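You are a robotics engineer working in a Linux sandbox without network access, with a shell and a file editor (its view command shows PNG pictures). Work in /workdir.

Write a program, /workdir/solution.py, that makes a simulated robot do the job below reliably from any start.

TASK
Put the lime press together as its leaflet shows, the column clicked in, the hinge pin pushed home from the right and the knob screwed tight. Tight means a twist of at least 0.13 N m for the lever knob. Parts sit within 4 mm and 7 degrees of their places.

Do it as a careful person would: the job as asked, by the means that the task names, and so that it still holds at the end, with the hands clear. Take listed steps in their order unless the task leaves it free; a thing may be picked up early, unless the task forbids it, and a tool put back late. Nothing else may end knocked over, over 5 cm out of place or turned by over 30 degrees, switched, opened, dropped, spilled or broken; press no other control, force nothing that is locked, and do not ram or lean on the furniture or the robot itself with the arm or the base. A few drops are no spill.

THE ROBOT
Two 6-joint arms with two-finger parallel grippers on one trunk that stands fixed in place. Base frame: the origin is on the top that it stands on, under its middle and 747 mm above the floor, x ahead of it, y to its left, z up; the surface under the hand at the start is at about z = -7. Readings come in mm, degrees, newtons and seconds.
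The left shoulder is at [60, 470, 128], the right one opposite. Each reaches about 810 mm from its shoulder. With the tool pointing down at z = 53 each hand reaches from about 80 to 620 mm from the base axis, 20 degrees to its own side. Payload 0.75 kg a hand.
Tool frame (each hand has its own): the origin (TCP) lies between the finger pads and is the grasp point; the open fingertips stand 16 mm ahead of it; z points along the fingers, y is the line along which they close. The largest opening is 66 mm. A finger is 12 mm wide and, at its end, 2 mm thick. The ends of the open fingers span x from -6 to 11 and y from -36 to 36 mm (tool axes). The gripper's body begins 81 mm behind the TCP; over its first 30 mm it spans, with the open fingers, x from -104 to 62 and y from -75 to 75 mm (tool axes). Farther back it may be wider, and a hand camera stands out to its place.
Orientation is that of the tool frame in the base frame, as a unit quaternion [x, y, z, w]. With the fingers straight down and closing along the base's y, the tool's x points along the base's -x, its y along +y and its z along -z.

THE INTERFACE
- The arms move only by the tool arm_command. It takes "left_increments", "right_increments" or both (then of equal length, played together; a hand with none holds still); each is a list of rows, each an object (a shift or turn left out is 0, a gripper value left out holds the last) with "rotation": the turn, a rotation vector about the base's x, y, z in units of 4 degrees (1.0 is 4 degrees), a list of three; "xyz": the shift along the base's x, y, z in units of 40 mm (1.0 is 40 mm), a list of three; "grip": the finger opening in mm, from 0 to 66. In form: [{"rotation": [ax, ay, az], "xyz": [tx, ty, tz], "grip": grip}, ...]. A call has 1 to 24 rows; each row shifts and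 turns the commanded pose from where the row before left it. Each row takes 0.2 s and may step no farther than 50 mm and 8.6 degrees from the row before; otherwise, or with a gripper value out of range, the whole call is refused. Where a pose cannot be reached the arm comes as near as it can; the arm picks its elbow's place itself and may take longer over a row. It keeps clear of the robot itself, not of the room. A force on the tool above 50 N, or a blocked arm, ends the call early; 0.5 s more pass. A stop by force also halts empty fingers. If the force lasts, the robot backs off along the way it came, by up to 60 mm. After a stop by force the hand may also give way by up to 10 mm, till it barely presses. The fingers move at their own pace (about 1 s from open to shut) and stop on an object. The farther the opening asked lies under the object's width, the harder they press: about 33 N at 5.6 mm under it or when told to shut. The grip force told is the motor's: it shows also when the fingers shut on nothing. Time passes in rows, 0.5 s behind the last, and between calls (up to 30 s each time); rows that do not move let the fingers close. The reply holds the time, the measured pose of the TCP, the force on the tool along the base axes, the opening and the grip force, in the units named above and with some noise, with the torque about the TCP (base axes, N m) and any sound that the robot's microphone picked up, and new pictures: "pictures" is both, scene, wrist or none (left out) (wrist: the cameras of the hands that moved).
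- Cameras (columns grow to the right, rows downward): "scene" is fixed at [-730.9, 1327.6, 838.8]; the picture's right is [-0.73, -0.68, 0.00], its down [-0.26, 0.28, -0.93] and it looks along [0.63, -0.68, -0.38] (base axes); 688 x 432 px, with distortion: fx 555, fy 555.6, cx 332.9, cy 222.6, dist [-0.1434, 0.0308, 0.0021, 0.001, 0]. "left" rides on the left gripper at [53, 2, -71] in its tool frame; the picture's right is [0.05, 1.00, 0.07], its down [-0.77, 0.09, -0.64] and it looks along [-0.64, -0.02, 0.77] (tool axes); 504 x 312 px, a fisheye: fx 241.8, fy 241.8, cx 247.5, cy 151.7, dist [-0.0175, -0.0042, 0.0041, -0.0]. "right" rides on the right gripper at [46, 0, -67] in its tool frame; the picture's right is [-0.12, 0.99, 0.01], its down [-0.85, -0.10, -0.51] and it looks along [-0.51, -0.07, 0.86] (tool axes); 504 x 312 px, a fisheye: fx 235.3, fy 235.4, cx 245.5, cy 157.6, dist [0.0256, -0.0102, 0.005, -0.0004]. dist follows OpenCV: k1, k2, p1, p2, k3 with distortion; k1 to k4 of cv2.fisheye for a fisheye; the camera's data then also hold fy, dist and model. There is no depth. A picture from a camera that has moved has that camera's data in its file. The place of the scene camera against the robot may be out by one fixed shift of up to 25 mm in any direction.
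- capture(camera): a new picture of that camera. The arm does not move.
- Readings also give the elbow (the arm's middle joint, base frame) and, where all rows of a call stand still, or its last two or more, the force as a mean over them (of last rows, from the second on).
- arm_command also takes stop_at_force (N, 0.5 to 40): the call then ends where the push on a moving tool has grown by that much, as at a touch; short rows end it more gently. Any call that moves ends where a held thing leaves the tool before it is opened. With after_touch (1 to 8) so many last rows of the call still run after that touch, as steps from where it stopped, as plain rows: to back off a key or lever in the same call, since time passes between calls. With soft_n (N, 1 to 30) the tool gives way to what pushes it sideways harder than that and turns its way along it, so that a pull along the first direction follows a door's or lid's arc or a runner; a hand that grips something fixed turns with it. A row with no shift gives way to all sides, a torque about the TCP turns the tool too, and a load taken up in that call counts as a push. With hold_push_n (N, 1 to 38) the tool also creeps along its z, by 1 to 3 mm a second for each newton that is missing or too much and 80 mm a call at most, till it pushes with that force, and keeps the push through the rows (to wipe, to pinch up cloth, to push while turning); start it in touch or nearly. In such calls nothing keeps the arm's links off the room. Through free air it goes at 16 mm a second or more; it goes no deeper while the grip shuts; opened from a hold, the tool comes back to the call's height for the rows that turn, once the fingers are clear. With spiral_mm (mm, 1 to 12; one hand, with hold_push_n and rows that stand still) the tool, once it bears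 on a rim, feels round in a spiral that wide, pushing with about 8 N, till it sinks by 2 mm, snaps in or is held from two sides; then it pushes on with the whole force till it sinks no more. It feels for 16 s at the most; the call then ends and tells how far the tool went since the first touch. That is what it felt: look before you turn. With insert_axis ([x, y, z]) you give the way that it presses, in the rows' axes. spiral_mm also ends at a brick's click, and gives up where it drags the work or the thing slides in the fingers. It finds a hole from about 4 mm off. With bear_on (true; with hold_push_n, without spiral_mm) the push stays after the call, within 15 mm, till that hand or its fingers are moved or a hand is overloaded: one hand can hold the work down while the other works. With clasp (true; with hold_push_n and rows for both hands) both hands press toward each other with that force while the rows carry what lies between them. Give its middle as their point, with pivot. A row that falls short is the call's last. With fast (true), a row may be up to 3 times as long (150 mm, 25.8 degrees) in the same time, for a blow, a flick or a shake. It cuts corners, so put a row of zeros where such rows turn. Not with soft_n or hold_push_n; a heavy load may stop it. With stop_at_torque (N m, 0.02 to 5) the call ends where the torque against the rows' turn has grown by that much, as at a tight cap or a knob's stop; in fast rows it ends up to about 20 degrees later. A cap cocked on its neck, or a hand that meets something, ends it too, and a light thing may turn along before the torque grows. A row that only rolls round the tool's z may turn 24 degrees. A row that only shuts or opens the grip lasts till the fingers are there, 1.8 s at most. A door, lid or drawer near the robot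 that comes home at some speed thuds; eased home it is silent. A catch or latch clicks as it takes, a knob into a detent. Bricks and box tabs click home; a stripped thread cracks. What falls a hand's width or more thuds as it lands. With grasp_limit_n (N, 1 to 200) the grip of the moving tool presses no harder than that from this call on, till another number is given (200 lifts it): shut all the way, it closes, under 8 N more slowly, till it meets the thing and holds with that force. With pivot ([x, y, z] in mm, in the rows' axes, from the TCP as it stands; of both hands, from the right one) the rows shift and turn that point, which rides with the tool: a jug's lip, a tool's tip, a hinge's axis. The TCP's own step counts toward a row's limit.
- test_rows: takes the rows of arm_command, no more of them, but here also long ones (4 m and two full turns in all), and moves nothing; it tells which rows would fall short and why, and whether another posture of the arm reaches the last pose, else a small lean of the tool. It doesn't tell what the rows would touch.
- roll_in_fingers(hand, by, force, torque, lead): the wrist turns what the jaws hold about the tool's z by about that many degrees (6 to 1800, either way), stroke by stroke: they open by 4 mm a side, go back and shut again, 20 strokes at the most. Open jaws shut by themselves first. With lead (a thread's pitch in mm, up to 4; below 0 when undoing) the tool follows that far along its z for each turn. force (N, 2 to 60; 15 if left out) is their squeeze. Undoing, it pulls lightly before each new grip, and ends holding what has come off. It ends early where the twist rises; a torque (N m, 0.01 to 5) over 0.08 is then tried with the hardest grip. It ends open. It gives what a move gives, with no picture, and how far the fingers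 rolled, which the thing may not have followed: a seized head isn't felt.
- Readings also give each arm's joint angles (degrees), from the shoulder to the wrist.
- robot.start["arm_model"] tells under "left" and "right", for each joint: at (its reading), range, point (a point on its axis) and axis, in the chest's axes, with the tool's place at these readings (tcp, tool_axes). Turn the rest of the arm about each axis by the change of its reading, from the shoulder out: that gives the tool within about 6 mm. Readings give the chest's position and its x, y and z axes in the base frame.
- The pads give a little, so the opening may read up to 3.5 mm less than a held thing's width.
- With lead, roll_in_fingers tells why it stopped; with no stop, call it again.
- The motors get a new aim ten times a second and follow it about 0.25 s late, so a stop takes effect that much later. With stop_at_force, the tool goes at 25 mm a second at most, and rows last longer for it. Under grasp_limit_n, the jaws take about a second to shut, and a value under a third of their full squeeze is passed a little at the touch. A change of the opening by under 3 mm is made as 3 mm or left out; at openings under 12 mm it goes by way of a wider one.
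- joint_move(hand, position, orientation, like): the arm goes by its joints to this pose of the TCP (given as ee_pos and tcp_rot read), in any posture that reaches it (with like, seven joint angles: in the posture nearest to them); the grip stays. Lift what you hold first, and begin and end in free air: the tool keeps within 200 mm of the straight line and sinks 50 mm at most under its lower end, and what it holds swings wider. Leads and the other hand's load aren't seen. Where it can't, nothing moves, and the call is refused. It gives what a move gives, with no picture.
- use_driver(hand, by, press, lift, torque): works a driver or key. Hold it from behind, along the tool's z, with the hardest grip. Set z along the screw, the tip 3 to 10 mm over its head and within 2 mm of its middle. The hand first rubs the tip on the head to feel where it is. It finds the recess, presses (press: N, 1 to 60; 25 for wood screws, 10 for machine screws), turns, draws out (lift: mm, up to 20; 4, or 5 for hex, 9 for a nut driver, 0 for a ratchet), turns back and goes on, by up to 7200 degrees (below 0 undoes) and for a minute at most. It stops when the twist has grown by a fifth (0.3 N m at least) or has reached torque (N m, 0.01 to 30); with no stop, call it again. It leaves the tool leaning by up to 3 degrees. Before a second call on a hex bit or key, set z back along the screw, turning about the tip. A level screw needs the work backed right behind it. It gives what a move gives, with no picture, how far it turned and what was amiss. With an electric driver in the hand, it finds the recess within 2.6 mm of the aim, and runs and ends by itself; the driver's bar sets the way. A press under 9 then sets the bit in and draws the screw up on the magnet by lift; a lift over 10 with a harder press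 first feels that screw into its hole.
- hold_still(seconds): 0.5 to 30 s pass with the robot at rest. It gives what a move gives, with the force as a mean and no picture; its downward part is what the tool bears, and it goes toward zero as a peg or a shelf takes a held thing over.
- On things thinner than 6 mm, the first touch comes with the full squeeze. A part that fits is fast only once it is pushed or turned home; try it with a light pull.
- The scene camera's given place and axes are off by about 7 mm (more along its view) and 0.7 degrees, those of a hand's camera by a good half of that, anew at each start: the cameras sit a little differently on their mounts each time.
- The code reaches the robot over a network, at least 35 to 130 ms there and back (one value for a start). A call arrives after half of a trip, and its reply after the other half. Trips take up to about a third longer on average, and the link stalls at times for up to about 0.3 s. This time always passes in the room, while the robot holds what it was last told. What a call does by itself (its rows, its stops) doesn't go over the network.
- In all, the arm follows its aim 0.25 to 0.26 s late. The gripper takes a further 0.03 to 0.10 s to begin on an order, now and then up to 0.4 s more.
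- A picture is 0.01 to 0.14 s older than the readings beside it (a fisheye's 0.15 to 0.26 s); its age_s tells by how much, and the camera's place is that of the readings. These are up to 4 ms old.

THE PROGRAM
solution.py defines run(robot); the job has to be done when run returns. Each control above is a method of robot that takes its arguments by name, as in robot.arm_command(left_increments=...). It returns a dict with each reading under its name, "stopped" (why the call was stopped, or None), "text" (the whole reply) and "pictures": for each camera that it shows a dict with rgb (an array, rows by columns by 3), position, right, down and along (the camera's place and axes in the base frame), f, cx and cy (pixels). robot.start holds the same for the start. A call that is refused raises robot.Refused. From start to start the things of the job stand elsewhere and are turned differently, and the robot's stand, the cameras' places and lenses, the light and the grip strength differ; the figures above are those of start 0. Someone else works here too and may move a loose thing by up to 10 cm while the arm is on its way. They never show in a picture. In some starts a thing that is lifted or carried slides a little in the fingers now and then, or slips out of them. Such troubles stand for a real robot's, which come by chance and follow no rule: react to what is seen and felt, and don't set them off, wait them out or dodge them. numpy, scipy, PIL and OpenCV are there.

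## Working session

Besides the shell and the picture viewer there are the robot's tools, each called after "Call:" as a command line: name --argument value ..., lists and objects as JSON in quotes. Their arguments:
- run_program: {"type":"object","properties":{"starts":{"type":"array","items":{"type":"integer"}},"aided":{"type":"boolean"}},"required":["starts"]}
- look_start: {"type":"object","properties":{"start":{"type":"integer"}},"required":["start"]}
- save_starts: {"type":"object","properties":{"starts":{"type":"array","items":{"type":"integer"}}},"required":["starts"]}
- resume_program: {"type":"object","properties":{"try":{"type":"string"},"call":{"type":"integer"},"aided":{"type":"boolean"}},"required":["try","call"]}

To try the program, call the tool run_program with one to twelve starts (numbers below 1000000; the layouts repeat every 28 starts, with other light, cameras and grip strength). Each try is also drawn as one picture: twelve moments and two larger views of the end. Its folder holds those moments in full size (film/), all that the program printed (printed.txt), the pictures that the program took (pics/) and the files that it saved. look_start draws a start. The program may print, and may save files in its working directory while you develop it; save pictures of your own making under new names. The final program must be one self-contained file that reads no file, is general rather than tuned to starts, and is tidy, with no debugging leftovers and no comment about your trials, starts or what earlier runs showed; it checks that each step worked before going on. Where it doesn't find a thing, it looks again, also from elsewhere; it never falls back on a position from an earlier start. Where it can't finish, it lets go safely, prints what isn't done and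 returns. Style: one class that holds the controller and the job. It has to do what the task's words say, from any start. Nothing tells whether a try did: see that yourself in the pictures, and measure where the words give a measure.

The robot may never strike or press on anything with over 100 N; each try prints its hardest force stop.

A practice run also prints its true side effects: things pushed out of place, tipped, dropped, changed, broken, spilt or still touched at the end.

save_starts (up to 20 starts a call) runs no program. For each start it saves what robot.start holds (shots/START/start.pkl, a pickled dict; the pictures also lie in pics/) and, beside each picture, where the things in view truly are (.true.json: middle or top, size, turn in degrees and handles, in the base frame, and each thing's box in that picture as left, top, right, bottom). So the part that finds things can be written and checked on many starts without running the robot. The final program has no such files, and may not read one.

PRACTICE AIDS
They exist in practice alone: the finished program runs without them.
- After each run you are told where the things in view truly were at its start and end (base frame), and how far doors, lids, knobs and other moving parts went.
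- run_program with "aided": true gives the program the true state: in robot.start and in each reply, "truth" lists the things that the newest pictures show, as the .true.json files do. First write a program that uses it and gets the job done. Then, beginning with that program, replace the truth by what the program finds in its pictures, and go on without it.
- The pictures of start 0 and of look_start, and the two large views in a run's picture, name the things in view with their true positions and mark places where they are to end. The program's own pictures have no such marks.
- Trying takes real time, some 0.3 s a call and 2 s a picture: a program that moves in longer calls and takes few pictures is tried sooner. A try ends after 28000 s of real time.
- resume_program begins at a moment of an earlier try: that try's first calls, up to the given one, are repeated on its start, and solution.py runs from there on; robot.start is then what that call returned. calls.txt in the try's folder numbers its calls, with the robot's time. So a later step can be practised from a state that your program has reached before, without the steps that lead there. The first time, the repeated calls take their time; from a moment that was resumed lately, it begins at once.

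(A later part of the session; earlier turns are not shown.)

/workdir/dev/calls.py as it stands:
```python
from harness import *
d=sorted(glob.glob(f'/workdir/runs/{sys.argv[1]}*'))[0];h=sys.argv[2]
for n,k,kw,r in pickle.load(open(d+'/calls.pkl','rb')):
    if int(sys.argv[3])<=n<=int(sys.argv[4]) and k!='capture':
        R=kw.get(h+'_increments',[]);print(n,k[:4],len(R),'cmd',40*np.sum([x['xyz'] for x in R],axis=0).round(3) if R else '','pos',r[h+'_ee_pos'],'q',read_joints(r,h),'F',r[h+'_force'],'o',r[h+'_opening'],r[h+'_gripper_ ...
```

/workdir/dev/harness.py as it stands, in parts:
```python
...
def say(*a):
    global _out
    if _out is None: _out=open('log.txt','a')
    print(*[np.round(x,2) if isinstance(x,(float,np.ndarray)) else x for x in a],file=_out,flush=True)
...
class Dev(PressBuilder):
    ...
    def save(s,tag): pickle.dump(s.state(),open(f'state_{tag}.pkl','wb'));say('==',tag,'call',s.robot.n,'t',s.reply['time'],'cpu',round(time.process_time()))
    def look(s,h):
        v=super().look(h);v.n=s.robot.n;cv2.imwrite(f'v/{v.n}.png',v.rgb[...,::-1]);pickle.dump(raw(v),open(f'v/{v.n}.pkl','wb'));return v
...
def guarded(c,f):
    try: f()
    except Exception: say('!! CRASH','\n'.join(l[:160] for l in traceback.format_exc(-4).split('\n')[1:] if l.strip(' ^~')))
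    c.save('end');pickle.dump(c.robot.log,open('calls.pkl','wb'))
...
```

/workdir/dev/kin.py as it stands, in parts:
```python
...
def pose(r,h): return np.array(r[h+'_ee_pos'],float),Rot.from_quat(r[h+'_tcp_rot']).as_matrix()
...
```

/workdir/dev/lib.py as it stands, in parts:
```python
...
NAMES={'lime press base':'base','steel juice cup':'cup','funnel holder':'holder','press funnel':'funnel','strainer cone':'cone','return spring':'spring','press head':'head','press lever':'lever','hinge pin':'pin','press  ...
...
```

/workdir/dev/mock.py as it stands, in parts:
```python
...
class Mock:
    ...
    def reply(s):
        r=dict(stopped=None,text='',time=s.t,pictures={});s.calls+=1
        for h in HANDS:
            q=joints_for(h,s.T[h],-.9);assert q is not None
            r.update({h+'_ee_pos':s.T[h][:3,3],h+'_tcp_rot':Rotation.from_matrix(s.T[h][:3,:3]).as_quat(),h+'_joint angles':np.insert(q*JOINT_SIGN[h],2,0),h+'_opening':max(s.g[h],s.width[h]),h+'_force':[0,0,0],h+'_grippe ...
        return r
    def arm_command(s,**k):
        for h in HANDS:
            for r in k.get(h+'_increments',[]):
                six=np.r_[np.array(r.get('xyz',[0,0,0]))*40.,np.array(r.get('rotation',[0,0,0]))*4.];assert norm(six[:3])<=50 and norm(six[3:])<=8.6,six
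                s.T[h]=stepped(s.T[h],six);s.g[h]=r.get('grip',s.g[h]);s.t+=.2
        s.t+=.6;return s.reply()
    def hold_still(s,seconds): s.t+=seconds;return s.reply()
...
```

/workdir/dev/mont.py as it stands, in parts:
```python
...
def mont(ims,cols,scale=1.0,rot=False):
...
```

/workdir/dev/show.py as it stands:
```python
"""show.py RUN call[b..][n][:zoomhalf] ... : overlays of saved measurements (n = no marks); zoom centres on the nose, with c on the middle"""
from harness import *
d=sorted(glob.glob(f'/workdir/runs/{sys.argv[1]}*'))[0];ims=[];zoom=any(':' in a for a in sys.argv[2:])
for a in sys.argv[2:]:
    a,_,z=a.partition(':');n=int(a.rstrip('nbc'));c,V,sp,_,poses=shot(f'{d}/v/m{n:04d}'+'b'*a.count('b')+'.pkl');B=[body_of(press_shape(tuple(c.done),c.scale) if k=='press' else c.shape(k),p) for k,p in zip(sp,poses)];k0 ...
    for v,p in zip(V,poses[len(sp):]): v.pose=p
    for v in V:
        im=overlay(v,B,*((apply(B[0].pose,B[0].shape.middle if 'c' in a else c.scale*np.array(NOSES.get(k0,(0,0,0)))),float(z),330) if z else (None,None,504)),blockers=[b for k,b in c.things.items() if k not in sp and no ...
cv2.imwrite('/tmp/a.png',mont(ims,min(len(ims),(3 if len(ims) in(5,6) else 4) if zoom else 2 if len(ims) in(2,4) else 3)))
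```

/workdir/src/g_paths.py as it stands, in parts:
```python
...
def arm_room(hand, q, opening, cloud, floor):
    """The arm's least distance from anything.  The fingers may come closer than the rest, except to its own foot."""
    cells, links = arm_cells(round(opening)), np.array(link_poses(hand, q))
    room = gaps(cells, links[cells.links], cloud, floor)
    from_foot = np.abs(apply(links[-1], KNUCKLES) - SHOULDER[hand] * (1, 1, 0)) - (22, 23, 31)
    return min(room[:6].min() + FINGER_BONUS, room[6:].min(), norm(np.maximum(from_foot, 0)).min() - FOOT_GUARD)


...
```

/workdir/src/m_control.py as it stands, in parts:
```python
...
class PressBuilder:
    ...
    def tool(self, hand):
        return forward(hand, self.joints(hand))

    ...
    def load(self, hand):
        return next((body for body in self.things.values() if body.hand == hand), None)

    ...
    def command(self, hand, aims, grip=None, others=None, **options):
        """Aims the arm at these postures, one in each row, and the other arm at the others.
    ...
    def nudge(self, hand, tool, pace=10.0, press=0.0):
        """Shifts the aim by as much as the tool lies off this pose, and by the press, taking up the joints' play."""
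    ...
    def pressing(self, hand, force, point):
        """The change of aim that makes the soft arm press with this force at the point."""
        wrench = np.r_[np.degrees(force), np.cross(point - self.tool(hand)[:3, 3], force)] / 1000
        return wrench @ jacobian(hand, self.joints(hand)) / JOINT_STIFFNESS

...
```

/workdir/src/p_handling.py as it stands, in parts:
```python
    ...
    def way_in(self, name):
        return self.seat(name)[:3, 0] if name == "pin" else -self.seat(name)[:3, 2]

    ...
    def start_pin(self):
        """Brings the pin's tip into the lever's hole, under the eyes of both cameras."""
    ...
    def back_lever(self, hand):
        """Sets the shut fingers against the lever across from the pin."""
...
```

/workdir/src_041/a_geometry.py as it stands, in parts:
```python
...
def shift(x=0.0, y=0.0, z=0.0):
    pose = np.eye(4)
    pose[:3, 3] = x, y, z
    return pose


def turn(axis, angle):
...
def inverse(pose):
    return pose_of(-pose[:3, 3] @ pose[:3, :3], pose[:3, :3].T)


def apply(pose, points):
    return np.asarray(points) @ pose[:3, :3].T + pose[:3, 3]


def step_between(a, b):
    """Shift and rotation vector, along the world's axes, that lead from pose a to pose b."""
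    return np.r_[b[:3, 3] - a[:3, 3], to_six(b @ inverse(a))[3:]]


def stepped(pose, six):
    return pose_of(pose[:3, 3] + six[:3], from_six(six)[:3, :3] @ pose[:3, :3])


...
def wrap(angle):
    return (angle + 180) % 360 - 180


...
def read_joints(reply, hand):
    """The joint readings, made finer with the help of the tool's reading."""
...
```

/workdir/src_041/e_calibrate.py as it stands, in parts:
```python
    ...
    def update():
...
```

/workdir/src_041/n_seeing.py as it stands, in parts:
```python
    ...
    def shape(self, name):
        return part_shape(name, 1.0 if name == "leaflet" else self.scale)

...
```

View /tmp/b.png

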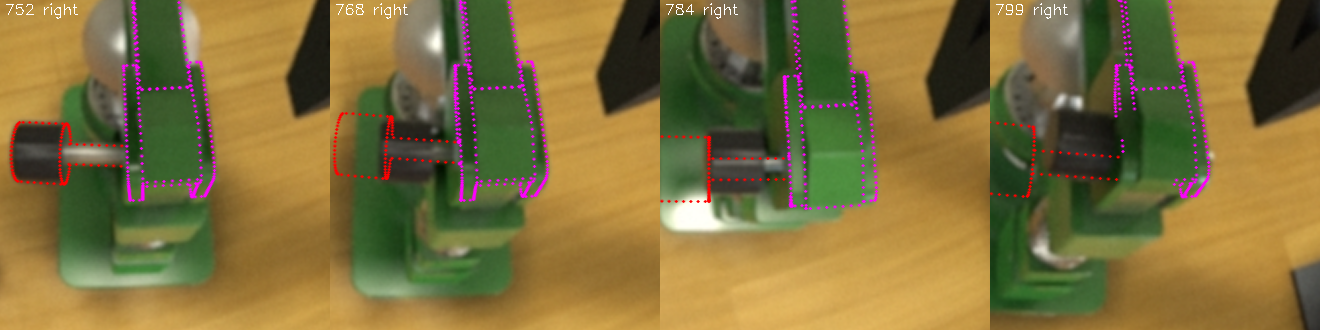

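```bash
cd /workdir/dev && python3 calls.py 045_start31 right 591 611 | sed 's/q \[[^]]*\]//;s/  */ /g' | cut -c1-130; python3 - <<'E'
from harness import *
d='/workdir/runs/045_start31/v/';N=sorted(int(os.path.basename(f)[:-4]) for f in glob.glob(d+'[0-9]*.png'));N=[n for n in N if n in(476,560,588,592) or 612<n<620];print(N)
cv2.imwrite('/tmp/a.png',mont([cv2.imread(f'{d}{n}.png')[::-1,::-1].copy() for n in N],3))
E
```

```text
591 hold 0 cmd pos [259.6, -64.2, 254.4] F [3.9, 10.5, -0.6] o 30.0 31.0 
593 arm_ 1 cmd [ 1.28 3.6 -10.8 ] pos [259.9, -64.1, 251.7] F [2.3, 4.7, -0.9] o 30.0 30.6 
594 arm_ 1 cmd [ 0.08 1.04 -2. ] pos [260.0, -63.7, 251.5] F [0.6, 2.8, -1.3] o 30.0 31.0 
595 arm_ 1 cmd [-0.16 0.24 -1.12] pos [260.0, -62.8, 251.3] F [1.1, 2.7, -1.1] o 30.0 30.8 
596 arm_ 1 cmd [ 0.12 -0.28 -1.56] pos [259.5, -62.8, 248.6] F [1.4, 3.9, -1.5] o 30.0 30.2 
597 arm_ 1 cmd [ 0.32 -1.76 3.2 ] pos [259.4, -62.3, 246.7] F [3.1, 7.8, 0.1] o 30.0 30.7 
598 arm_ 1 cmd [ 0.6 -2.32 3.24] pos [259.3, -63.5, 245.6] F [3.3, 11.1, -0.3] o 30.0 31.3 
599 arm_ 1 cmd [ 0.72 0.24 -1.44] pos [259.9, -63.3, 244.4] F [2.0, 9.5, -0.9] o 30.0 31.0 
600 arm_ 1 cmd [ 0.08 0. -1.48] pos [260.6, -63.4, 242.0] F [3.3, 10.4, -0.4] o 30.0 31.2 
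601 arm_ 1 cmd [-0.68 0.36 -1.52] pos [260.6, -63.5, 240.9] F [3.4, 10.3, -0.6] o 30.0 31.6 
602 arm_ 1 cmd [-0.48 0.28 -1.52] pos [260.6, -63.0, 238.9] F [3.1, 10.5, -0.6] o 30.0 30.8 
603 arm_ 1 cmd [-0.32 -0.16 -1.52] pos [260.2, -63.3, 237.8] F [3.7, 9.6, -0.3] o 30.0 30.6 
604 arm_ 1 cmd [ 0.44 1.4 -6.8 ] pos [260.2, -63.7, 237.9] F [0.9, 0.5, -4.3] o 30.0 30.8 
605 arm_ 1 cmd [ 0.2 1.16 -6.28] pos [260.2, -63.7, 237.9] F [0.7, 0.1, -1.5] o 30.0 31.5 
606 arm_ 1 cmd [-0.08 -0.08 -1.56] pos [260.2, -63.7, 237.9] F [1.4, 2.6, 0.9] o 30.0 30.3 
607 arm_ 1 cmd [-0.48 -1.68 10.24] pos [260.2, -63.5, 237.8] F [2.8, 9.4, 2.3] o 30.0 31.4 
608 arm_ 1 cmd [ 0.32 1.16 -0.96] pos [259.1, -64.6, 240.1] F [-1.7, -3.3, -8.1] o 30.0 31.1 
609 arm_ 1 cmd [0.24 0.16 1.68] pos [258.6, -64.9, 242.1] F [-2.4, -5.4, -8.6] o 30.0 31.8 
610 hold 0 cmd pos [258.6, -65.0, 242.2] F [-1.6, -5.7, -7.7] o 30.0 31.1 
[476, 560, 588, 592, 614, 618]
```

View /tmp/a.png

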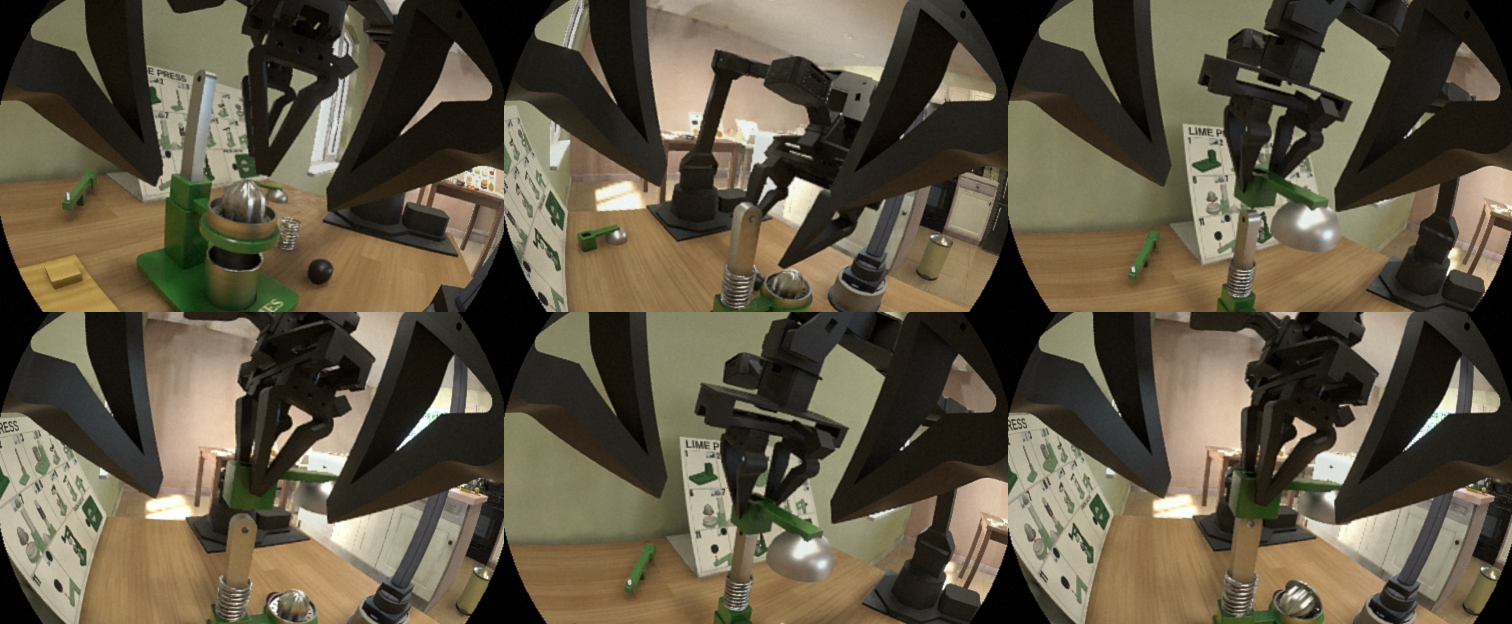

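```bash
cd /workdir/dev && python3 - <<'E'
from harness import *
for d in sorted(glob.glob('/workdir/runs/04[015]*')):
    if not os.path.exists(d+'/calls.pkl'): continue
    T={};o=[];last=None
    for n,k,kw,r in pickle.load(open(d+'/calls.pkl','rb')):
        N={NAMES.get(t['name'],t['name']):t for t in r.get('truth') or []};T.update(N)
        if 'cone' in N and 'funnel' in N and 60<T['cone']['centre'][2]<T['funnel']['centre'][2]+31:
            v=(T['cone']['tilt'],T['funnel']['tilt'],T['holder']['tilt'],T['base']['tilt'],round(wrap(T['cone']['yaw']-T['base']['yaw'])/6))
            if v!=last: o.append(f"{n}:{v[0]},{v[1]},{v[2]},{v[3]},y{v[4]*6}");last=v
    print(os.path.basename(d),*o[:8])
d='/workdir/runs/045_start31/v/'
cv2.imwrite('/tmp/a.png',mont([cv2.resize(cv2.imread(f'{d}{n}.png')[::-1,::-1][y:y+110,x:x+130],None,fx=3.5,fy=3.5,interpolation=cv2.INTER_CUBIC) for n,x,y in ((476,175,160),(592,220,202),(618,230,202))],3))
E
```

```text
040_start1
040_start11 654:1,1,1,0,y-156 749:2,2,2,0,y-156 883:1,1,1,0,y-156
040_start12
040_start14
040_start6 652:1,1,1,0,y-168
040_start9 426:1,1,1,0,y48 482:2,2,2,0,y48 496:1,1,1,0,y48 600:0,0,0,0,y48
041_start29 463:1,1,1,0,y168
041_start34 482:1,1,1,0,y-162
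041_start37 464:1,1,1,0,y120 542:1,1,1,0,y114
041_start39 464:1,1,1,0,y-156 619:2,2,2,0,y-156 646:1,1,1,0,y-156 790:0,0,0,0,y-156
041_start40 638:1,1,1,0,y84 729:1,1,1,0,y72 860:0,0,0,0,y72
041_start42 373:1,1,1,0,y-108 551:2,2,2,0,y-108 563:1,1,1,0,y-108 609:2,2,2,0,y-108 621:1,1,1,0,y-108 848:2,2,2,0,y-108 872:1,1,1,0,y-108 935:2,2,2,0,y-108
045_start28 423:1,1,1,0,y36
045_start30 552:1,1,1,0,y-168 706:0,0,0,0,y-168 719:1,1,1,0,y-168
045_start31 474:1,1,1,0,y-96 558:9,1,1,0,y-102 611:107,1,1,0,y-156 949:108,0,0,0,y-156 965:108,1,1,0,y-156 978:107,1,1,0,y-156
045_start32 516:1,1,1,0,y-168 601:1,1,1,0,y-162 696:0,0,0,0,y-162
045_start33 446:1,1,1,0,y-144
045_start34 466:1,1,1,0,y-144 529:2,2,2,0,y-144 566:1,1,1,0,y-144
045_start35 428:1,1,1,0,y0 547:2,2,2,0,y0 629:1,1,1,0,y0 647:0,0,0,0,y0 799:1,1,1,0,y0 817:0,0,0,0,y0 971:1,1,1,0,y0
045_start42 378:1,1,1,0,y-108 437:2,2,2,0,y-108 483:1,1,1,0,y-108 541:2,2,2,0,y-108 643:1,1,1,0,y-114
```

View /tmp/a.png

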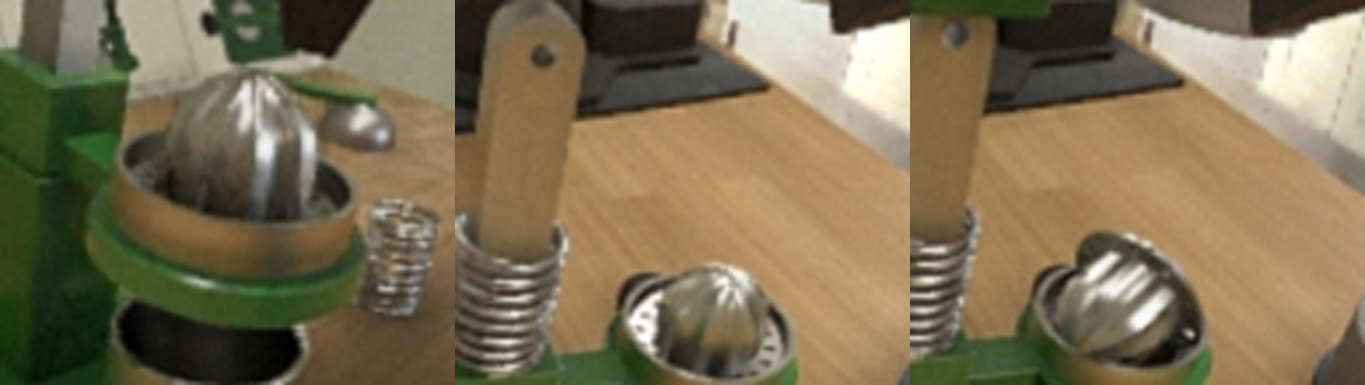

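```bash
cd /workdir/dev && ./lg 045_start31 505 558 | cut -c1-100; python3 - <<'E'
from harness import *
d='/workdir/runs/045_start31';c=Dev(None,glob.glob(d+'/state_head_5*')[0]);cl=apply(c.things['cone'].pose,c.shape('cone').cloud).T;last=None
for n,k,kw,r in pickle.load(open(d+'/calls.pkl','rb')):
    t=[t['tilt'] for t in r.get('truth') or [] if t['name']=='strainer cone']
    if 476<n<560 and t: print(f'<{n} tilt{t}>',end=' ')
    if 476<n<560 and k=='arm_command':
        for h in HANDS:
            a=arm_room(h,read_joints(r,h)+c.errors[ERROR_SLOT[h]][:6],r[h+'_opening'],cl,-99)
            if a<24: print(f"{n}{h[0]}:{a-8:.0f}/o{r[h+'_opening']:.0f}",end=' ')
E
```

```text
512 m1 spring s0.62/141 [.3 .2 -.3 0 -1 0]
512 m spring s0.60/141 [-.5 .3 .7 0 .3 0] press s0.62/311 [-.1 0 .7 0 0 .4]
512 m spring s0.62/140 [.5 -.4 -1 0 -.3 0] column s0.71/168 [-.3 .2 .3 0 .1 -.3]
530 adv -.4 n18 [.1 .8 .4] r0.2 F [1 9 2]
544 adv -.7 n14 [1.2 -.1 .7] r0.2 F [-1 1 3]
552 adv 4.9 n8 [.9 -.4 -4.9] r0.3 F [-3 1 6]
<481 tilt[1]> <491 tilt[1]> <495 tilt[1]> <497 tilt[1]> <500 tilt[1]> <506 tilt[1]> <508 tilt[1]> <512 tilt[1]> <558 tilt[9]> 
```

```bash
cd /workdir/dev && ./lg 045_start32 915 1000 | cut -c1-110; ./lg 045_start32 1095 1200 | cut -c1-110;  python3 show.py 045_start32 $(grep -E "m knob.*lever" ../runs/045_start32/log.txt | head -2 | awk '{print $1"bb:30"}')
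```

```text
917 adv .3 n2 [-.3 .4 -.3] r0.2 F [5 4 3]
925 m1 knob s0.74/89 [-.2 0 .1 0 -.9 0]
925 m knob s0.58/89 [-.6 0 .7 0 -.5 0] press s0.57/641 [.1 -.6 .8 .2 .1 -.1]
925 m knob s0.54/88 [.7 0 -.9 0 1.5 0] lever s0.63/333 [.9 .5 -.3 .8 .5 -.3]
936 adv 3.8 n11 [-.5 .5 -3.8] r0.2 F [-1 -1 11]
940 adv -.4 n3 [.5 1.5 -.4] r0.4 F [-1 -1 -4]
948 m1 knob s0.78/90 [-.1 0 .4 0 -1.4 0]
948 m knob s0.63/90 [-.4 0 .4 0 .9 0] press s0.57/685 [-.2 -.7 .4 .1 0 0]
948 m knob s0.55/89 [.5 0 -.5 0 -.2 0] lever s0.64/361 [1.1 .9 -.5 .7 1 -.2]
955 adv 4.0 n7 [-.6 1 -3.9] r0.3 F [0 -3 9]
959 adv -.8 n3 [.5 1.8 -.7] r0.3 F [-1 -2 -3]
967 m1 knob s0.75/89 [0 0 -.1 0 1.1 0]
967 m knob s0.60/89 [-.4 0 .5 0 -.7 0] press s0.59/644 [.1 0 .4 .1 0 .2]
967 m knob s0.53/89 [.5 0 -.5 0 -.3 0] lever s0.65/332 [.8 .8 -.7 .6 .9 -.1]
974 adv 4.0 n7 [-.4 .5 -3.9] r0.3 F [3 1 11]
978 adv -1.1 n3 [1 1.2 -1.1] r0.2 F [-2 -2 -5]
986 m1 knob s0.76/89 [-.1 0 .1 0 .7 0]
986 m knob s0.61/89 [-.4 0 .5 0 -.7 0] press s0.58/639 [-.1 .1 -.4 .1 -.1 -.3]
986 m knob s0.55/90 [.5 0 -.5 0 0 0] lever s0.65/329 [.7 .9 -.5 .8 .4 -.2]
994 adv 4.1 n8 [-.1 .4 -4.1] r0.5 F [2 1 13]
998 adv -.3 n3 [1 0 -.3] r0.2 F [0 0 -3]
1100 m1 knob s0.74/90 [0 0 -.1 0 1.5 0]
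1100 m knob s0.61/90 [-.6 0 .7 0 -1.2 0] press s0.56/666 [-.4 .1 -.3 0 -.1 .2]
1100 m knob s0.51/90 [.5 0 -.5 0 .8 0] lever s0.63/345 [.8 .7 .6 .7 .3 -.4]
1100 !! Trying again, as the knob catches on the lever.
1106 adv -.3 n5 [.7 -.9 -.3] r0.1 F [2 1 -3]
1111 m1 knob s0.80/50 [-.1 0 1.1 0 1.3 0]
1115 adv .2 n4 [-.4 -.1 -.2] r0.3 F [0 0 2]
1118 adv 8.6 n3 [-1.1 .2 -8.6] r0.5 F [-4 -2 17]
1124 m1 knob s0.77/49 [1.1 .3 -1.3 -.2 -.2 -.6]
1134 m2 press s0.53/1218 [3.7 -.2 -.9 -.6 .4 1.4]
1161 m1 knob s0.78/85 [-.5 1.5 -1 -.1 .5 .2]
1161 # grasp knob right c0.0 [0 0 27 0 180 0]
1166 m1 knob s0.79/48 [.3 -.2 -.2 -.1 -.3 -.5]
1171 adv .0 n4 [-.3 .5 0] r0.3 F [0 1 2]
1172 grip 31.5 33.6
1175 m1 knob s0.80/51 [.7 -.6 -.9 .1 2.4 .1]
1178 m1 knob s0.75/51 [-.1 0 -.1 0 -.1 0]
1183 m2 press s0.54/477 [-2.7 .4 .4 0 0 -.3]
1186 adv -1.6 n2 [.5 -.1 1.6] r0.2 F [2 4 3]
1194 m1 knob s0.74/87 [.1 0 -.1 0 -.6 0]
1194 m knob s0.59/88 [-.9 .1 .8 0 .8 0] press s0.57/669 [-.3 .4 0 .1 .1 0]
1194 m knob s0.65/88 [-1 .2 .9 0 -.1 0] lever s0.62/362 [.8 .5 -.7 1.1 .5 -.1]
```

View /tmp/a.png

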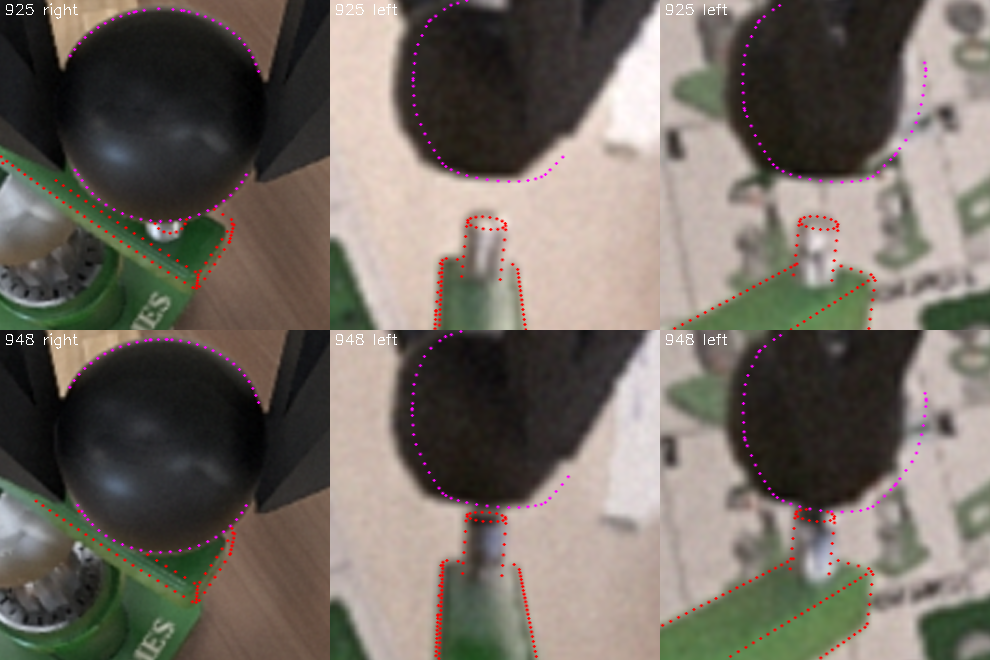

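```bash
cd /workdir/dev && ./lg 045_start35 500 582 | grep -v " m .*press" | cut -c1-110; echo; ./lg 045_start42 515 645 | grep -E "adv|column|STOP" | cut -c1-110; echo;  ./lg 045_start31 316 378 | cut -c1-110; python3 calls.py 045_start32 left 117 132 | sed 's/  */ /g' | cut -c1-150 | awk 'NR%3==1'; grep "grasp base" ../runs/045_start32/log.txt
```

```text
516 adv -1.1 n17 [.5 0 1.1] r0.2 F [3 2 1]
531 adv -.1 n15 [-.2 0 .1] r0.2 F [0 0 2]
541 adv 4.7 n10 [.2 -.3 -4.7] r0.3 F [-1 -1 6]
549 m1 press s0.69/152 [-.2 -1.5 -2.6 0 0 -.3]
549 m1 spring s0.62/95 [1 1.7 2.8 1.7 .7 .1]
549 !! Trying again, as the spring is off its seat.
559 m1 press s0.60/755 [.3 .4 2.1 0 0 .1]
559 m1 spring s0.68/93 [-.7 -2.7 .2 -1.3 1 .5]
559 # grasp spring right c0.6 [-5 0 41 0 140 0]
563 m1 spring s0.68/69 [-.5 3.4 -.2 .9 .3 -.7]
568 adv -.1 n4 [0 -1 -.6] r0.4 F [-3 -4 1]
569 grip 30.7 32.8
571 m1 spring s0.72/71 [-1 .2 .5 .3 -.7 0]
571 adv -13.1 n0 [.8 -2.7 13.2] r15.6 F [-2 -1 1]
574 adv 4.5 n3 [1.1 -2.6 -4.5] r0.5 F [-1 0 4]
582 m1 press s0.69/129 [-.2 .7 -2.4 0 0 -.1]
582 m4 spring s0.59/74 [1.2 -1 .4 .3 1.1 0]
582 ## fitted spring 582
582 # grasp head right c0.2 [2 0 29 -176 0 39]

516 m head s0.66/301 [0 0 0 0 0 0] column s0.61/105 [-.5 -.1 1.1 0 .1 .2]
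536 adv 4.7 n20 [.6 -.6 -4.7] r0.2 F [1 3 6]
539 adv -.6 n2 [1.6 -.5 -.6] r0.3 F [-2 0 -9]
547 m head s0.65/307 [0 0 -.1 0 0 0] column s0.60/73 [-.3 .6 .4 0 0 .4]
559 adv -.2 n12 [.8 -.2 .1] r0.5 F [-2 1 -4]
562 adv 28.2 n3 [-.4 -.1 -28.1] r1.0 F [0 2 9]
566 adv 36.2 n4 [-.3 0 -36.1] r0.3 F [1 5 3]
568 adv .1 n1 [1 0 0] r0.3 F [-3 -1 -11]
577 m head s0.63/298 [.3 -.1 -.3 0 -.1 .1] column s0.62/59 [-.2 0 .1 -.1 .1 .2]
584 adv .4 n7 [.6 .1 -.4] r0.3 F [6 8 -2]
590 adv 11.4 n6 [.7 .1 -11.4] r0.4 F [0 1 -3]
594 adv -.7 n3 [1.9 .4 -.7] r0.3 F [0 1 -11]
603 m head s0.61/262 [.2 -.1 -.1 0 .1 .1] column s0.58/108 [.1 -.6 .3 .1 .1 0]
603 adv -2.2 n0 [.4 -.4 2.2] r0.6 F [-1 1 -8]
608 adv 13.6 n5 [.1 -.5 -13.6] r0.5 F [2 2 -2]
613 adv -1.2 n4 [1.5 -.2 -1.2] r0.3 F [1 2 -11]
621 m head s0.62/261 [.2 -.1 -.2 0 0 .1] column s0.57/104 [-.1 -.3 .2 0 .1 .2]
621 adv .1 n0 [.4 -.2 -.1] r0.6 F [0 1 -9]
625 adv 16.6 n4 [-.4 -.2 -16.6] r0.4 F [2 2 4]
629 adv -.8 n3 [1.4 0 -.8] r0.3 F [2 4 -8]
637 m head s0.63/261 [.2 -.1 .1 0 .2 .1] column s0.60/100 [-.1 -.2 .2 0 .1 .1]

316 m1 press s0.75/207 [.8 -2 .2 0 0 -.6]
316 m4 holder s0.59/234 [-.8 -.9 -.7 -.7 -.4 1]
316 ## fitted holder 316
316 # grasp funnel left c3.2 [-1 0 44 0 160 0]
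321 m2 funnel s0.48/242 [-.7 -.5 -2.2 .3 .2 -2]
324 adv 22.8 n2 [-2 -11.1 -19.8] r0.9 F [1 0 4]
328 !! Trying again, as the fingers have missed the funnel.
338 m1 press s0.63/765 [-.6 -.6 -1 0 -.1 .7]
363 m2 funnel s0.59/371 [.2 .2 -.1 0 -.2 .1]
363 # grasp funnel left c3.9 [-2 -29 47 0 155 0]
366 m2 funnel s0.47/199 [-.6 -.1 -1.2 0 -.1 -3]
372 adv .4 n5 [.1 -.3 -.3] r0.4 F [0 1 4]
373 grip 1.9 31.3
376 m7 funnel s0.51/171 [.3 -.4 -.1 -.1 .3 .1]
117 arm_ 0 cmd pos [289.6, 423.7, 356.0] q [-16.38 -34.73 99.54 5.84 90.22 0.99] F [0.9, 0.5, -3.2] o 66.0 0.2 
120 arm_ 0 cmd pos [289.6, 423.7, 356.0] q [-16.38 -34.73 99.54 5.84 90.22 0.99] F [-0.4, -0.9, -2.8] o 66.0 0.1 
123 arm_ 0 cmd pos [289.6, 423.7, 356.0] q [-16.38 -34.73 99.54 5.84 90.22 0.99] F [0.3, 0.0, -2.9] o 66.0 0.0 
126 arm_ 0 cmd pos [289.6, 423.7, 356.0] q [-16.38 -34.73 99.54 5.84 90.22 0.99] F [-0.1, 0.1, -3.2] o 66.0 0.0 
129 arm_ 0 cmd pos [289.6, 423.7, 356.0] q [-16.38 -34.73 99.54 5.84 90.22 0.99] F [-0.2, -0.1, -2.6] o 66.0 0.1 
132 arm_ 0 cmd pos [289.6, 423.7, 356.0] q [-16.38 -34.73 99.54 5.84 90.22 0.99] F [0.4, 0.7, -2.2] o 66.0 0.0 
54 # grasp base right c0.0 [ -0.  -2.  68. 127. 127.  -0.]
147 # grasp base right c0.0 [  -2.    0.   68. -180.    0.    0.]
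```

```bash
cd /workdir && cat > solution.py <<'E'
def run(robot):
    r=robot.start;h='left' if r['left_ee_pos'][2]<r['right_ee_pos'][2] else 'right'
    for f in (3,5,8,11,14,18,22,27,200):
        r=robot.arm_command(**{h+'_increments':[{'grip':0}]+[{}]*9},grasp_limit_n=f)
        r=robot.hold_still(seconds=2)
        print(f,r[h+'_opening'],r[h+'_gripper_force'],end=' | ')
E
grep -E "^[0-9]+ grip 3[3-9]" runs/045_start31/log.txt runs/041_start39/log.txt runs/045_start42/log.txt
```

```text
runs/045_start31/log.txt:429 grip 35.7 30.8
runs/045_start31/log.txt:886 grip 36.5 31.2
runs/041_start39/log.txt:102 grip 36.0 32.5
runs/041_start39/log.txt:421 grip 35.6 33.3
runs/041_start39/log.txt:796 grip 36.3 32.7
runs/045_start42/log.txt:336 grip 37.0 32.5
runs/045_start42/log.txt:794 grip 38.1 32.7
```

Call:
resume_program --try "045_start33" --call 759 --aided true

```text
start 33: the program ran to its end; ended at 1040 s after 18 calls; force stops 0; side effects: press lever is still touched; press pin is still touched; picture: runs/046_start33/film.png
truly, at the start (base frame, mm): lime press base middle [400.0, -262.0, 36.0], turned 176.0 degrees; steel juice cup middle [119.0, -194.0, 19.0], turned 87.0 degrees; funnel holder middle [503.0, -73.0, 7.0], turned -27.0 degrees; press funnel middle [180.0, 32.0, 13.0], turned -166.0 degrees; strainer cone middle [149.0, -342.0, 12.0], turned 21.0 degrees; return spring middle [332.0, -425.0, 16.0], turned 101.0 degrees; press head middle [430.0, -470.0, 10.0], turned 25.0 degrees; press lever middle [326.0, -43.0, 18.0], turned 100.0 degrees; hinge pin middle [261.0, 136.0, 4.0], turned -9.0 degrees; press column middle [476.0, 135.0, 83.0], turned 98.0 degrees; lever knob middle [204.0, -45.0, 9.0], turned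 -150.0 degrees; blue clay cup middle [335.0, 459.0, 20.0], turned -139.0 degrees; green clay cup middle [342.0, 311.0, 20.0], turned -78.0 degrees; deck rest middle [380.0, 633.0, 1.0], turned -95.0 degrees; yellow clay cup middle [182.0, 387.0, 20.0], turned -137.0 degrees; tasting carrier leaflet middle [593.0, 675.0, 126.0], turned -90.0 degrees
truly, at the end (base frame, mm): lime press base middle [252.0, -165.0, 36.0], turned 80.0 degrees; steel juice cup middle [275.0, -168.0, 29.0], turned 136.0 degrees; funnel holder middle [248.0, -164.0, 88.0], turned 81.0 degrees; press funnel middle [276.0, -170.0, 78.0], turned 141.0 degrees; strainer cone middle [276.0, -170.0, 103.0], turned -64.0 degrees; return spring middle [206.0, -157.0, 122.0], turned 168.0 degrees; press head middle [246.0, -163.0, 157.0], turned 81.0 degrees; press lever middle [274.0, -167.0, 194.0], turned 81.0 degrees; hinge pin middle [208.0, -147.0, 195.0], turned 80.0 degrees; press column middle [206.0, -157.0, 126.0], turned 81.0 degrees; lever knob middle [204.0, -45.0, 9.0], turned -150.0 degrees; blue clay cup middle [335.0, 459.0, 20.0], turned -139.0 degrees; green clay cup middle [342.0, 311.0, 20.0], turned -78.0 degrees; yellow clay cup middle [182.0, 387.0, 20.0], turned -137.0 degrees; press parts rack middle [416.0, 89.0, 14.0], turned -82.0 degrees; deck rest middle [380.0, 633.0, 1.0], turned -95.0 degrees
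3 51.7 1.9 | 5 50.8 6.9 | 8 50.8 6.3 | 11 50.6 9.3 | 14 49.9 12.6 | 18 47.3 15.5 | 22 42.5 18.2 | 27 41.6 23.7 | 200 40.9 32.8 |
```

```bash
cd /workdir/dev && python3 - <<'E'
from harness import *
for d in sorted(glob.glob('/workdir/runs/04[15]*')):
    f=glob.glob(d+'/state_pin_lined*')
    if not f: continue
    n0=min(int(x.split('_')[-1][:-4]) for x in f);o=[];last=None
    for n,k,kw,r in pickle.load(open(d+'/calls.pkl','rb')):
        N={NAMES.get(t['name'],t['name']):t for t in r.get('truth') or []}
        if n0<=n<n0+95 and all(x in N for x in('pin','lever','column')):
            B=shift(*N['column']['centre'])@turn('z',N['lever']['yaw']-90);p=apply(inverse(B),N['pin']['centre'])
            v=f"L{N['lever']['tilt']}y{(N['lever']['yaw']-N['column']['yaw']+90)%180-90:.0f} P{N['pin']['tilt']}y{(N['pin']['yaw']-N['column']['yaw']+45)%90-45:.0f} {p[0]:.0f},{p[1]:.0f},{N['pin']['centre'][2]:.0f} h{np.diff(N['pin']['foot_top_z'])[0]:.0f}"
            if v!=last: o.append(f'{n}:{v}');last=v
    print(os.path.basename(d),' | '.join(o[1:7]))
E
sed -i 's/^    for f in.*/    for f in (3,5,8,11,14,18,22,200):/' ../solution.py
```

```text
041_start29 714:L1y0 P35y0 1,37,206 h25 | 724:L1y1 P35y1 1,30,205 h26 | 746:L1y-1 P35y0 -1,13,204 h25 | 757:L1y-1 P36y0 -1,13,204 h25 | 775:L1y-1 P37y-1 0,2,204 h24
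041_start37 717:L1y0 P30y-1 0,40,221 h26 | 725:L2y0 P30y0 0,33,222 h26 | 743:L1y0 P32y0 -1,16,222 h27 | 754:L1y0 P32y0 -1,16,221 h26 | 771:L1y0 P33y0 -1,4,221 h27
041_start39 749:L1y1 P38y1 -0,37,209 h26 | 757:L1y1 P38y1 -1,31,211 h28 | 779:L2y3 P38y-1 2,16,211 h27 | 790:L1y3 P38y0 1,15,211 h27 | 806:L1y1 P37y1 -0,4,210 h26
041_start40 979:L1y-1 P45y0 1,37,200 h25 | 988:L1y0 P45y0 1,30,201 h26 | 1005:L1y0 P45y-1 1,15,200 h25 | 1032:L1y0 P42y0 -0,3,200 h25
041_start42 1198:L1y0 P57y1 -0,41,215 h27 | 1208:L1y1 P57y2 -0,32,216 h28 | 1227:L1y0 P56y-1 1,17,216 h27
045_start30 826:L1y0 P41y0 -2,39,209 h26 | 836:L1y0 P41y0 -0,31,209 h28 | 856:L1y0 P40y-1 0,15,208 h27 | 867:L1y0 P41y0 0,15,208 h26 | 883:L1y0 P40y0 0,3,208 h26
045_start31 820:L1y0 P13y0 1,38,207 h22 | 828:L1y0 P13y-1 2,33,208 h23 | 851:L1y0 P14y2 -0,16,208 h24 | 878:L1y0 P12y2 1,11,208 h23 | 894:L1y0 P7y0 0,3,207 h20
045_start32 833:L1y-1 P18y-2 0,38,212 h24 | 844:L1y0 P18y0 -0,32,211 h26 | 868:L1y-1 P18y-1 -1,15,212 h26 | 880:L1y-1 P18y-1 0,15,212 h25 | 896:L1y-1 P14y0 0,3,211 h23
045_start33 706:L1y-1 P51y-1 0,37,193 h25 | 714:L1y0 P51y0 -0,29,196 h25 | 741:L1y-1 P52y-3 -0,19,195 h24 | 752:L1y-1 P52y-3 1,19,195 h24 | 768:L1y-1 P52y-1 1,8,195 h25 | 784:L1y-1 P52y-1 1,8,195 h26
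045_start34 755:L1y0 P18y0 1,37,203 h22 | 769:L1y0 P18y0 -1,30,203 h23 | 796:L2y-1 P17y-1 0,29,204 h23 | 808:L1y-1 P18y-2 0,29,203 h25 | 824:L1y-1 P25y-3 1,27,200 h31 | 839:L1y-2 P17y-5 2,27,201 h28
045_start35 763:L1y-1 P27y-1 -0,39,210 h25 | 772:L1y-1 P27y1 -1,32,210 h26 | 799:L4y0 P26y1 -1,28,211 h26 | 817:L1y-3 P13y13 -199,94,55 h27 | 831:L1y-3 P11y14 -199,93,4 h22
045_start42 743:L1y0 P48y1 -1,40,218 h27 | 754:L1y0 P48y2 -0,33,216 h28 | 774:L1y0 P49y-3 0,17,215 h27 | 787:L1y0 P50y-3 0,17,215 h27 | 802:L1y0 P48y-1 -0,4,216 h29
```

Call:
resume_program --try "045_start42" --call 793

```text
start 42: the program ran to its end; ended at 1002 s after 16 calls; force stops 0; side effects: press lever is still touched; press pin is still touched; picture: runs/047_start42/film.png
truly, at the start (base frame, mm): lime press base middle [368.0, -56.0, 39.0], turned -4.0 degrees; steel juice cup middle [257.0, -185.0, 21.0], turned 92.0 degrees; funnel holder middle [406.0, -246.0, 8.0], turned -152.0 degrees; press funnel middle [195.0, 139.0, 14.0], turned 122.0 degrees; strainer cone middle [185.0, -76.0, 13.0], turned -65.0 degrees; return spring middle [94.0, -243.0, 17.0], turned 138.0 degrees; press head middle [357.0, -441.0, 11.0], turned 20.0 degrees; press lever middle [507.0, 27.0, 20.0], turned -19.0 degrees; hinge pin middle [313.0, 332.0, 4.0], turned 121.0 degrees; press column middle [443.0, 213.0, 91.0], turned -84.0 degrees; lever knob middle [215.0, 55.0, 10.0], turned -41.0 degrees; press parts rack middle [377.0, 161.0, 15.0], turned -81.0 degrees; lime press leaflet middle [612.0, -333.0, 136.0], turned -95.0 degrees
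truly, at the end (base frame, mm): lime press base middle [366.0, -57.0, 39.0], turned -2.0 degrees; steel juice cup middle [365.0, -82.0, 32.0], turned 118.0 degrees; funnel holder middle [366.0, -52.0, 97.0], turned -2.0 degrees; press funnel middle [365.0, -83.0, 86.0], turned 85.0 degrees; strainer cone middle [364.0, -84.0, 114.0], turned -116.0 degrees; return spring middle [367.0, -5.0, 135.0], turned -150.0 degrees; press head middle [366.0, -49.0, 173.0], turned -2.0 degrees; press lever middle [365.0, -80.0, 215.0], turned -2.0 degrees; hinge pin middle [379.0, -6.0, 215.0], turned -5.0 degrees; press column middle [367.0, -5.0, 139.0], turned 178.0 degrees; lever knob middle [215.0, 55.0, 10.0], turned -41.0 degrees; press parts rack middle [377.0, 162.0, 15.0], turned -81.0 degrees; green clay cup middle [327.0, 469.0, 23.0], turned -95.0 degrees; yellow clay cup middle [265.0, 575.0, 23.0], turned -150.0 degrees; blue clay cup middle [454.0, 516.0, 23.0], turned -132.0 degrees; lime press leaflet middle [612.0, -333.0, 136.0], turned -95.0 degrees
3 52.2 2.9 | 5 47.9 6.5 | 8 47.9 6.3 | 11 47.7 9.4 | 14 47.5 13.0 | 18 47.4 16.4 | 22 47.2 19.6 | 200 47.1 32.0 |
```

```bash
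cd /workdir && cat > solution.py <<'E'
import sys; sys.path.insert(0,'/workdir/dev')
from harness import *
def run(robot):
    c=Dev(robot,glob.glob('/workdir/runs/045_start34/state_pin_lined_750*')[0])
    def f():
        c.start_pin();h=c.things['pin'].hand;o=OTHER[h];way=c.way_in('pin');X=c.things['base'].pose[:3,0]
        c.back_lever(o);c.save('backed')
        pl=lambda:np.array([c.tool(a)[:3,3]@way for a in (h,o)]);s0=pl();T0=c.tool(h)
        P=lambda a,F:c.pressing(a,F,apply(c.tool(a),PAD))
        def rep(tag):
            w=pl()-s0;d=c.tool(h)[:3,3]-T0[:3,3];say(c.robot.n,tag,f'in {w[0]-w[1]:.1f} back {w[1]:.1f} x{d@X:.1f} z{d[2]:.1f} F',np.round([-way@c.reply[h+'_force'],way@c.reply[o+'_force'],X@c.reply[h+'_force'],c.reply[h+'_force'][2]]));return w[0]-w[1]
        for i in range(3):
            c.command(h,[c.aim[h]+P(h,1.3*way)],others=[c.aim[o]+P(o,-1.3*way)]);rep('push')
        for dx,dz in ((0,-1),(0,-2),(1,-1),(2,0),(1,1),(0,2),(-1,1),(-2,0),(-1,-1),(0,-3),(0,0)):
            for _ in range(2):
                here=c.tool(h);m=step_between(here,shift(*dx*X+dz*UP)@T0);m[:3]-=(m[:3]@way)*way
                c.nudge(h,stepped(here,.8*m))
            if rep(f'{dx},{dz}')>12: break
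        c.look(h);c.look(o)
    guarded(c,f)
E
```

```text
(no output)
```

Call:
resume_program --try "045_start34" --call 750 --aided true

```text
start 34: the program ran to its end; ended at 988 s after 45 calls; force stops 0; side effects: press lever is still touched; press pin is still touched; picture: runs/048_start34/film.png
truly, at the start (base frame, mm): lime press base middle [344.0, -84.0, 35.0], turned -85.0 degrees; steel juice cup middle [193.0, -68.0, 17.0], turned 150.0 degrees; funnel holder middle [272.0, -248.0, 5.0], turned -93.0 degrees; press funnel middle [549.0, 165.0, 11.0], turned 99.0 degrees; strainer cone middle [10.0, -181.0, 10.0], turned -119.0 degrees; return spring middle [195.0, -443.0, 14.0], turned 80.0 degrees; press head middle [335.0, -363.0, 8.0], turned -87.0 degrees; press lever middle [393.0, 144.0, 26.0], turned 68.0 degrees; hinge pin middle [459.0, 215.0, 4.0], turned 87.0 degrees; press column middle [489.0, 165.0, 85.0], turned 70.0 degrees; lever knob middle [239.0, 48.0, 7.0], turned -89.0 degrees; press parts rack middle [409.0, 151.0, 12.0], turned -110.0 degrees; lime press leaflet middle [561.0, -326.0, 125.0], turned -91.0 degrees; green clay cup middle [341.0, 409.0, 19.0], turned -128.0 degrees
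truly, at the end (base frame, mm): lime press base middle [301.0, -16.0, 35.0], turned 14.0 degrees; steel juice cup middle [307.0, -39.0, 28.0], turned 119.0 degrees; funnel holder middle [300.0, -11.0, 90.0], turned 14.0 degrees; press funnel middle [306.0, -39.0, 80.0], turned 75.0 degrees; strainer cone middle [306.0, -39.0, 106.0], turned -133.0 degrees; return spring middle [289.0, 32.0, 126.0], turned 11.0 degrees; press head middle [299.0, -8.0, 163.0], turned 14.0 degrees; press lever middle [307.0, -38.0, 203.0], turned 14.0 degrees; hinge pin middle [307.0, 37.0, 202.0], turned 12.0 degrees; press column middle [289.0, 33.0, 131.0], turned 14.0 degrees; press parts rack middle [409.0, 152.0, 12.0], turned -110.0 degrees; green clay cup middle [341.0, 409.0, 19.0], turned -128.0 degrees
```

```bash
cd /workdir && dev/lg 048 | cut -c1-130
```

```text
754 adv .7 n4 [-.9 .8 -1.8] r0.3 F [6 -7 1]
758 m pin s0.63/68 [.2 0 -.4 0 -1.4 0] lever s0.58/292 [.5 .1 0 .1 0 .1]
767 adv 1.3 n9 [-1.1 -1 .2] r0.2 F [-1 6 2]
771 m pin s0.63/62 [.3 .1 -.6 0 -2.1 -.1] lever s0.57/285 [-.2 .7 .6 -.3 -.2 .1]
772 grip .0 25.0
782 adv 2.8 n8 [3 -.7 -.5] r0.6 F [-5 -5 0]
783 push in .6 back -.6 x0.3 z-.0 F [5 10 -1 3]
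784 push in 2.9 back -.6 x1.1 z-.4 F [6 10 0 5]
785 push in 4.8 back -.6 x1.2 z-.8 F [6 11 -2 2]
787 0,-1 in 9.9 back -.7 x1.3 z-.6 F [8 10 3 3]
789 0,-2 in 10.8 back -.6 x0.8 z-1.0 F [7 10 5 2]
791 1,-1 in 13.8 back -.7 x0.7 z-.9 F [3 10 -6 2]
== end call 795 t 988.1 cpu 2
```

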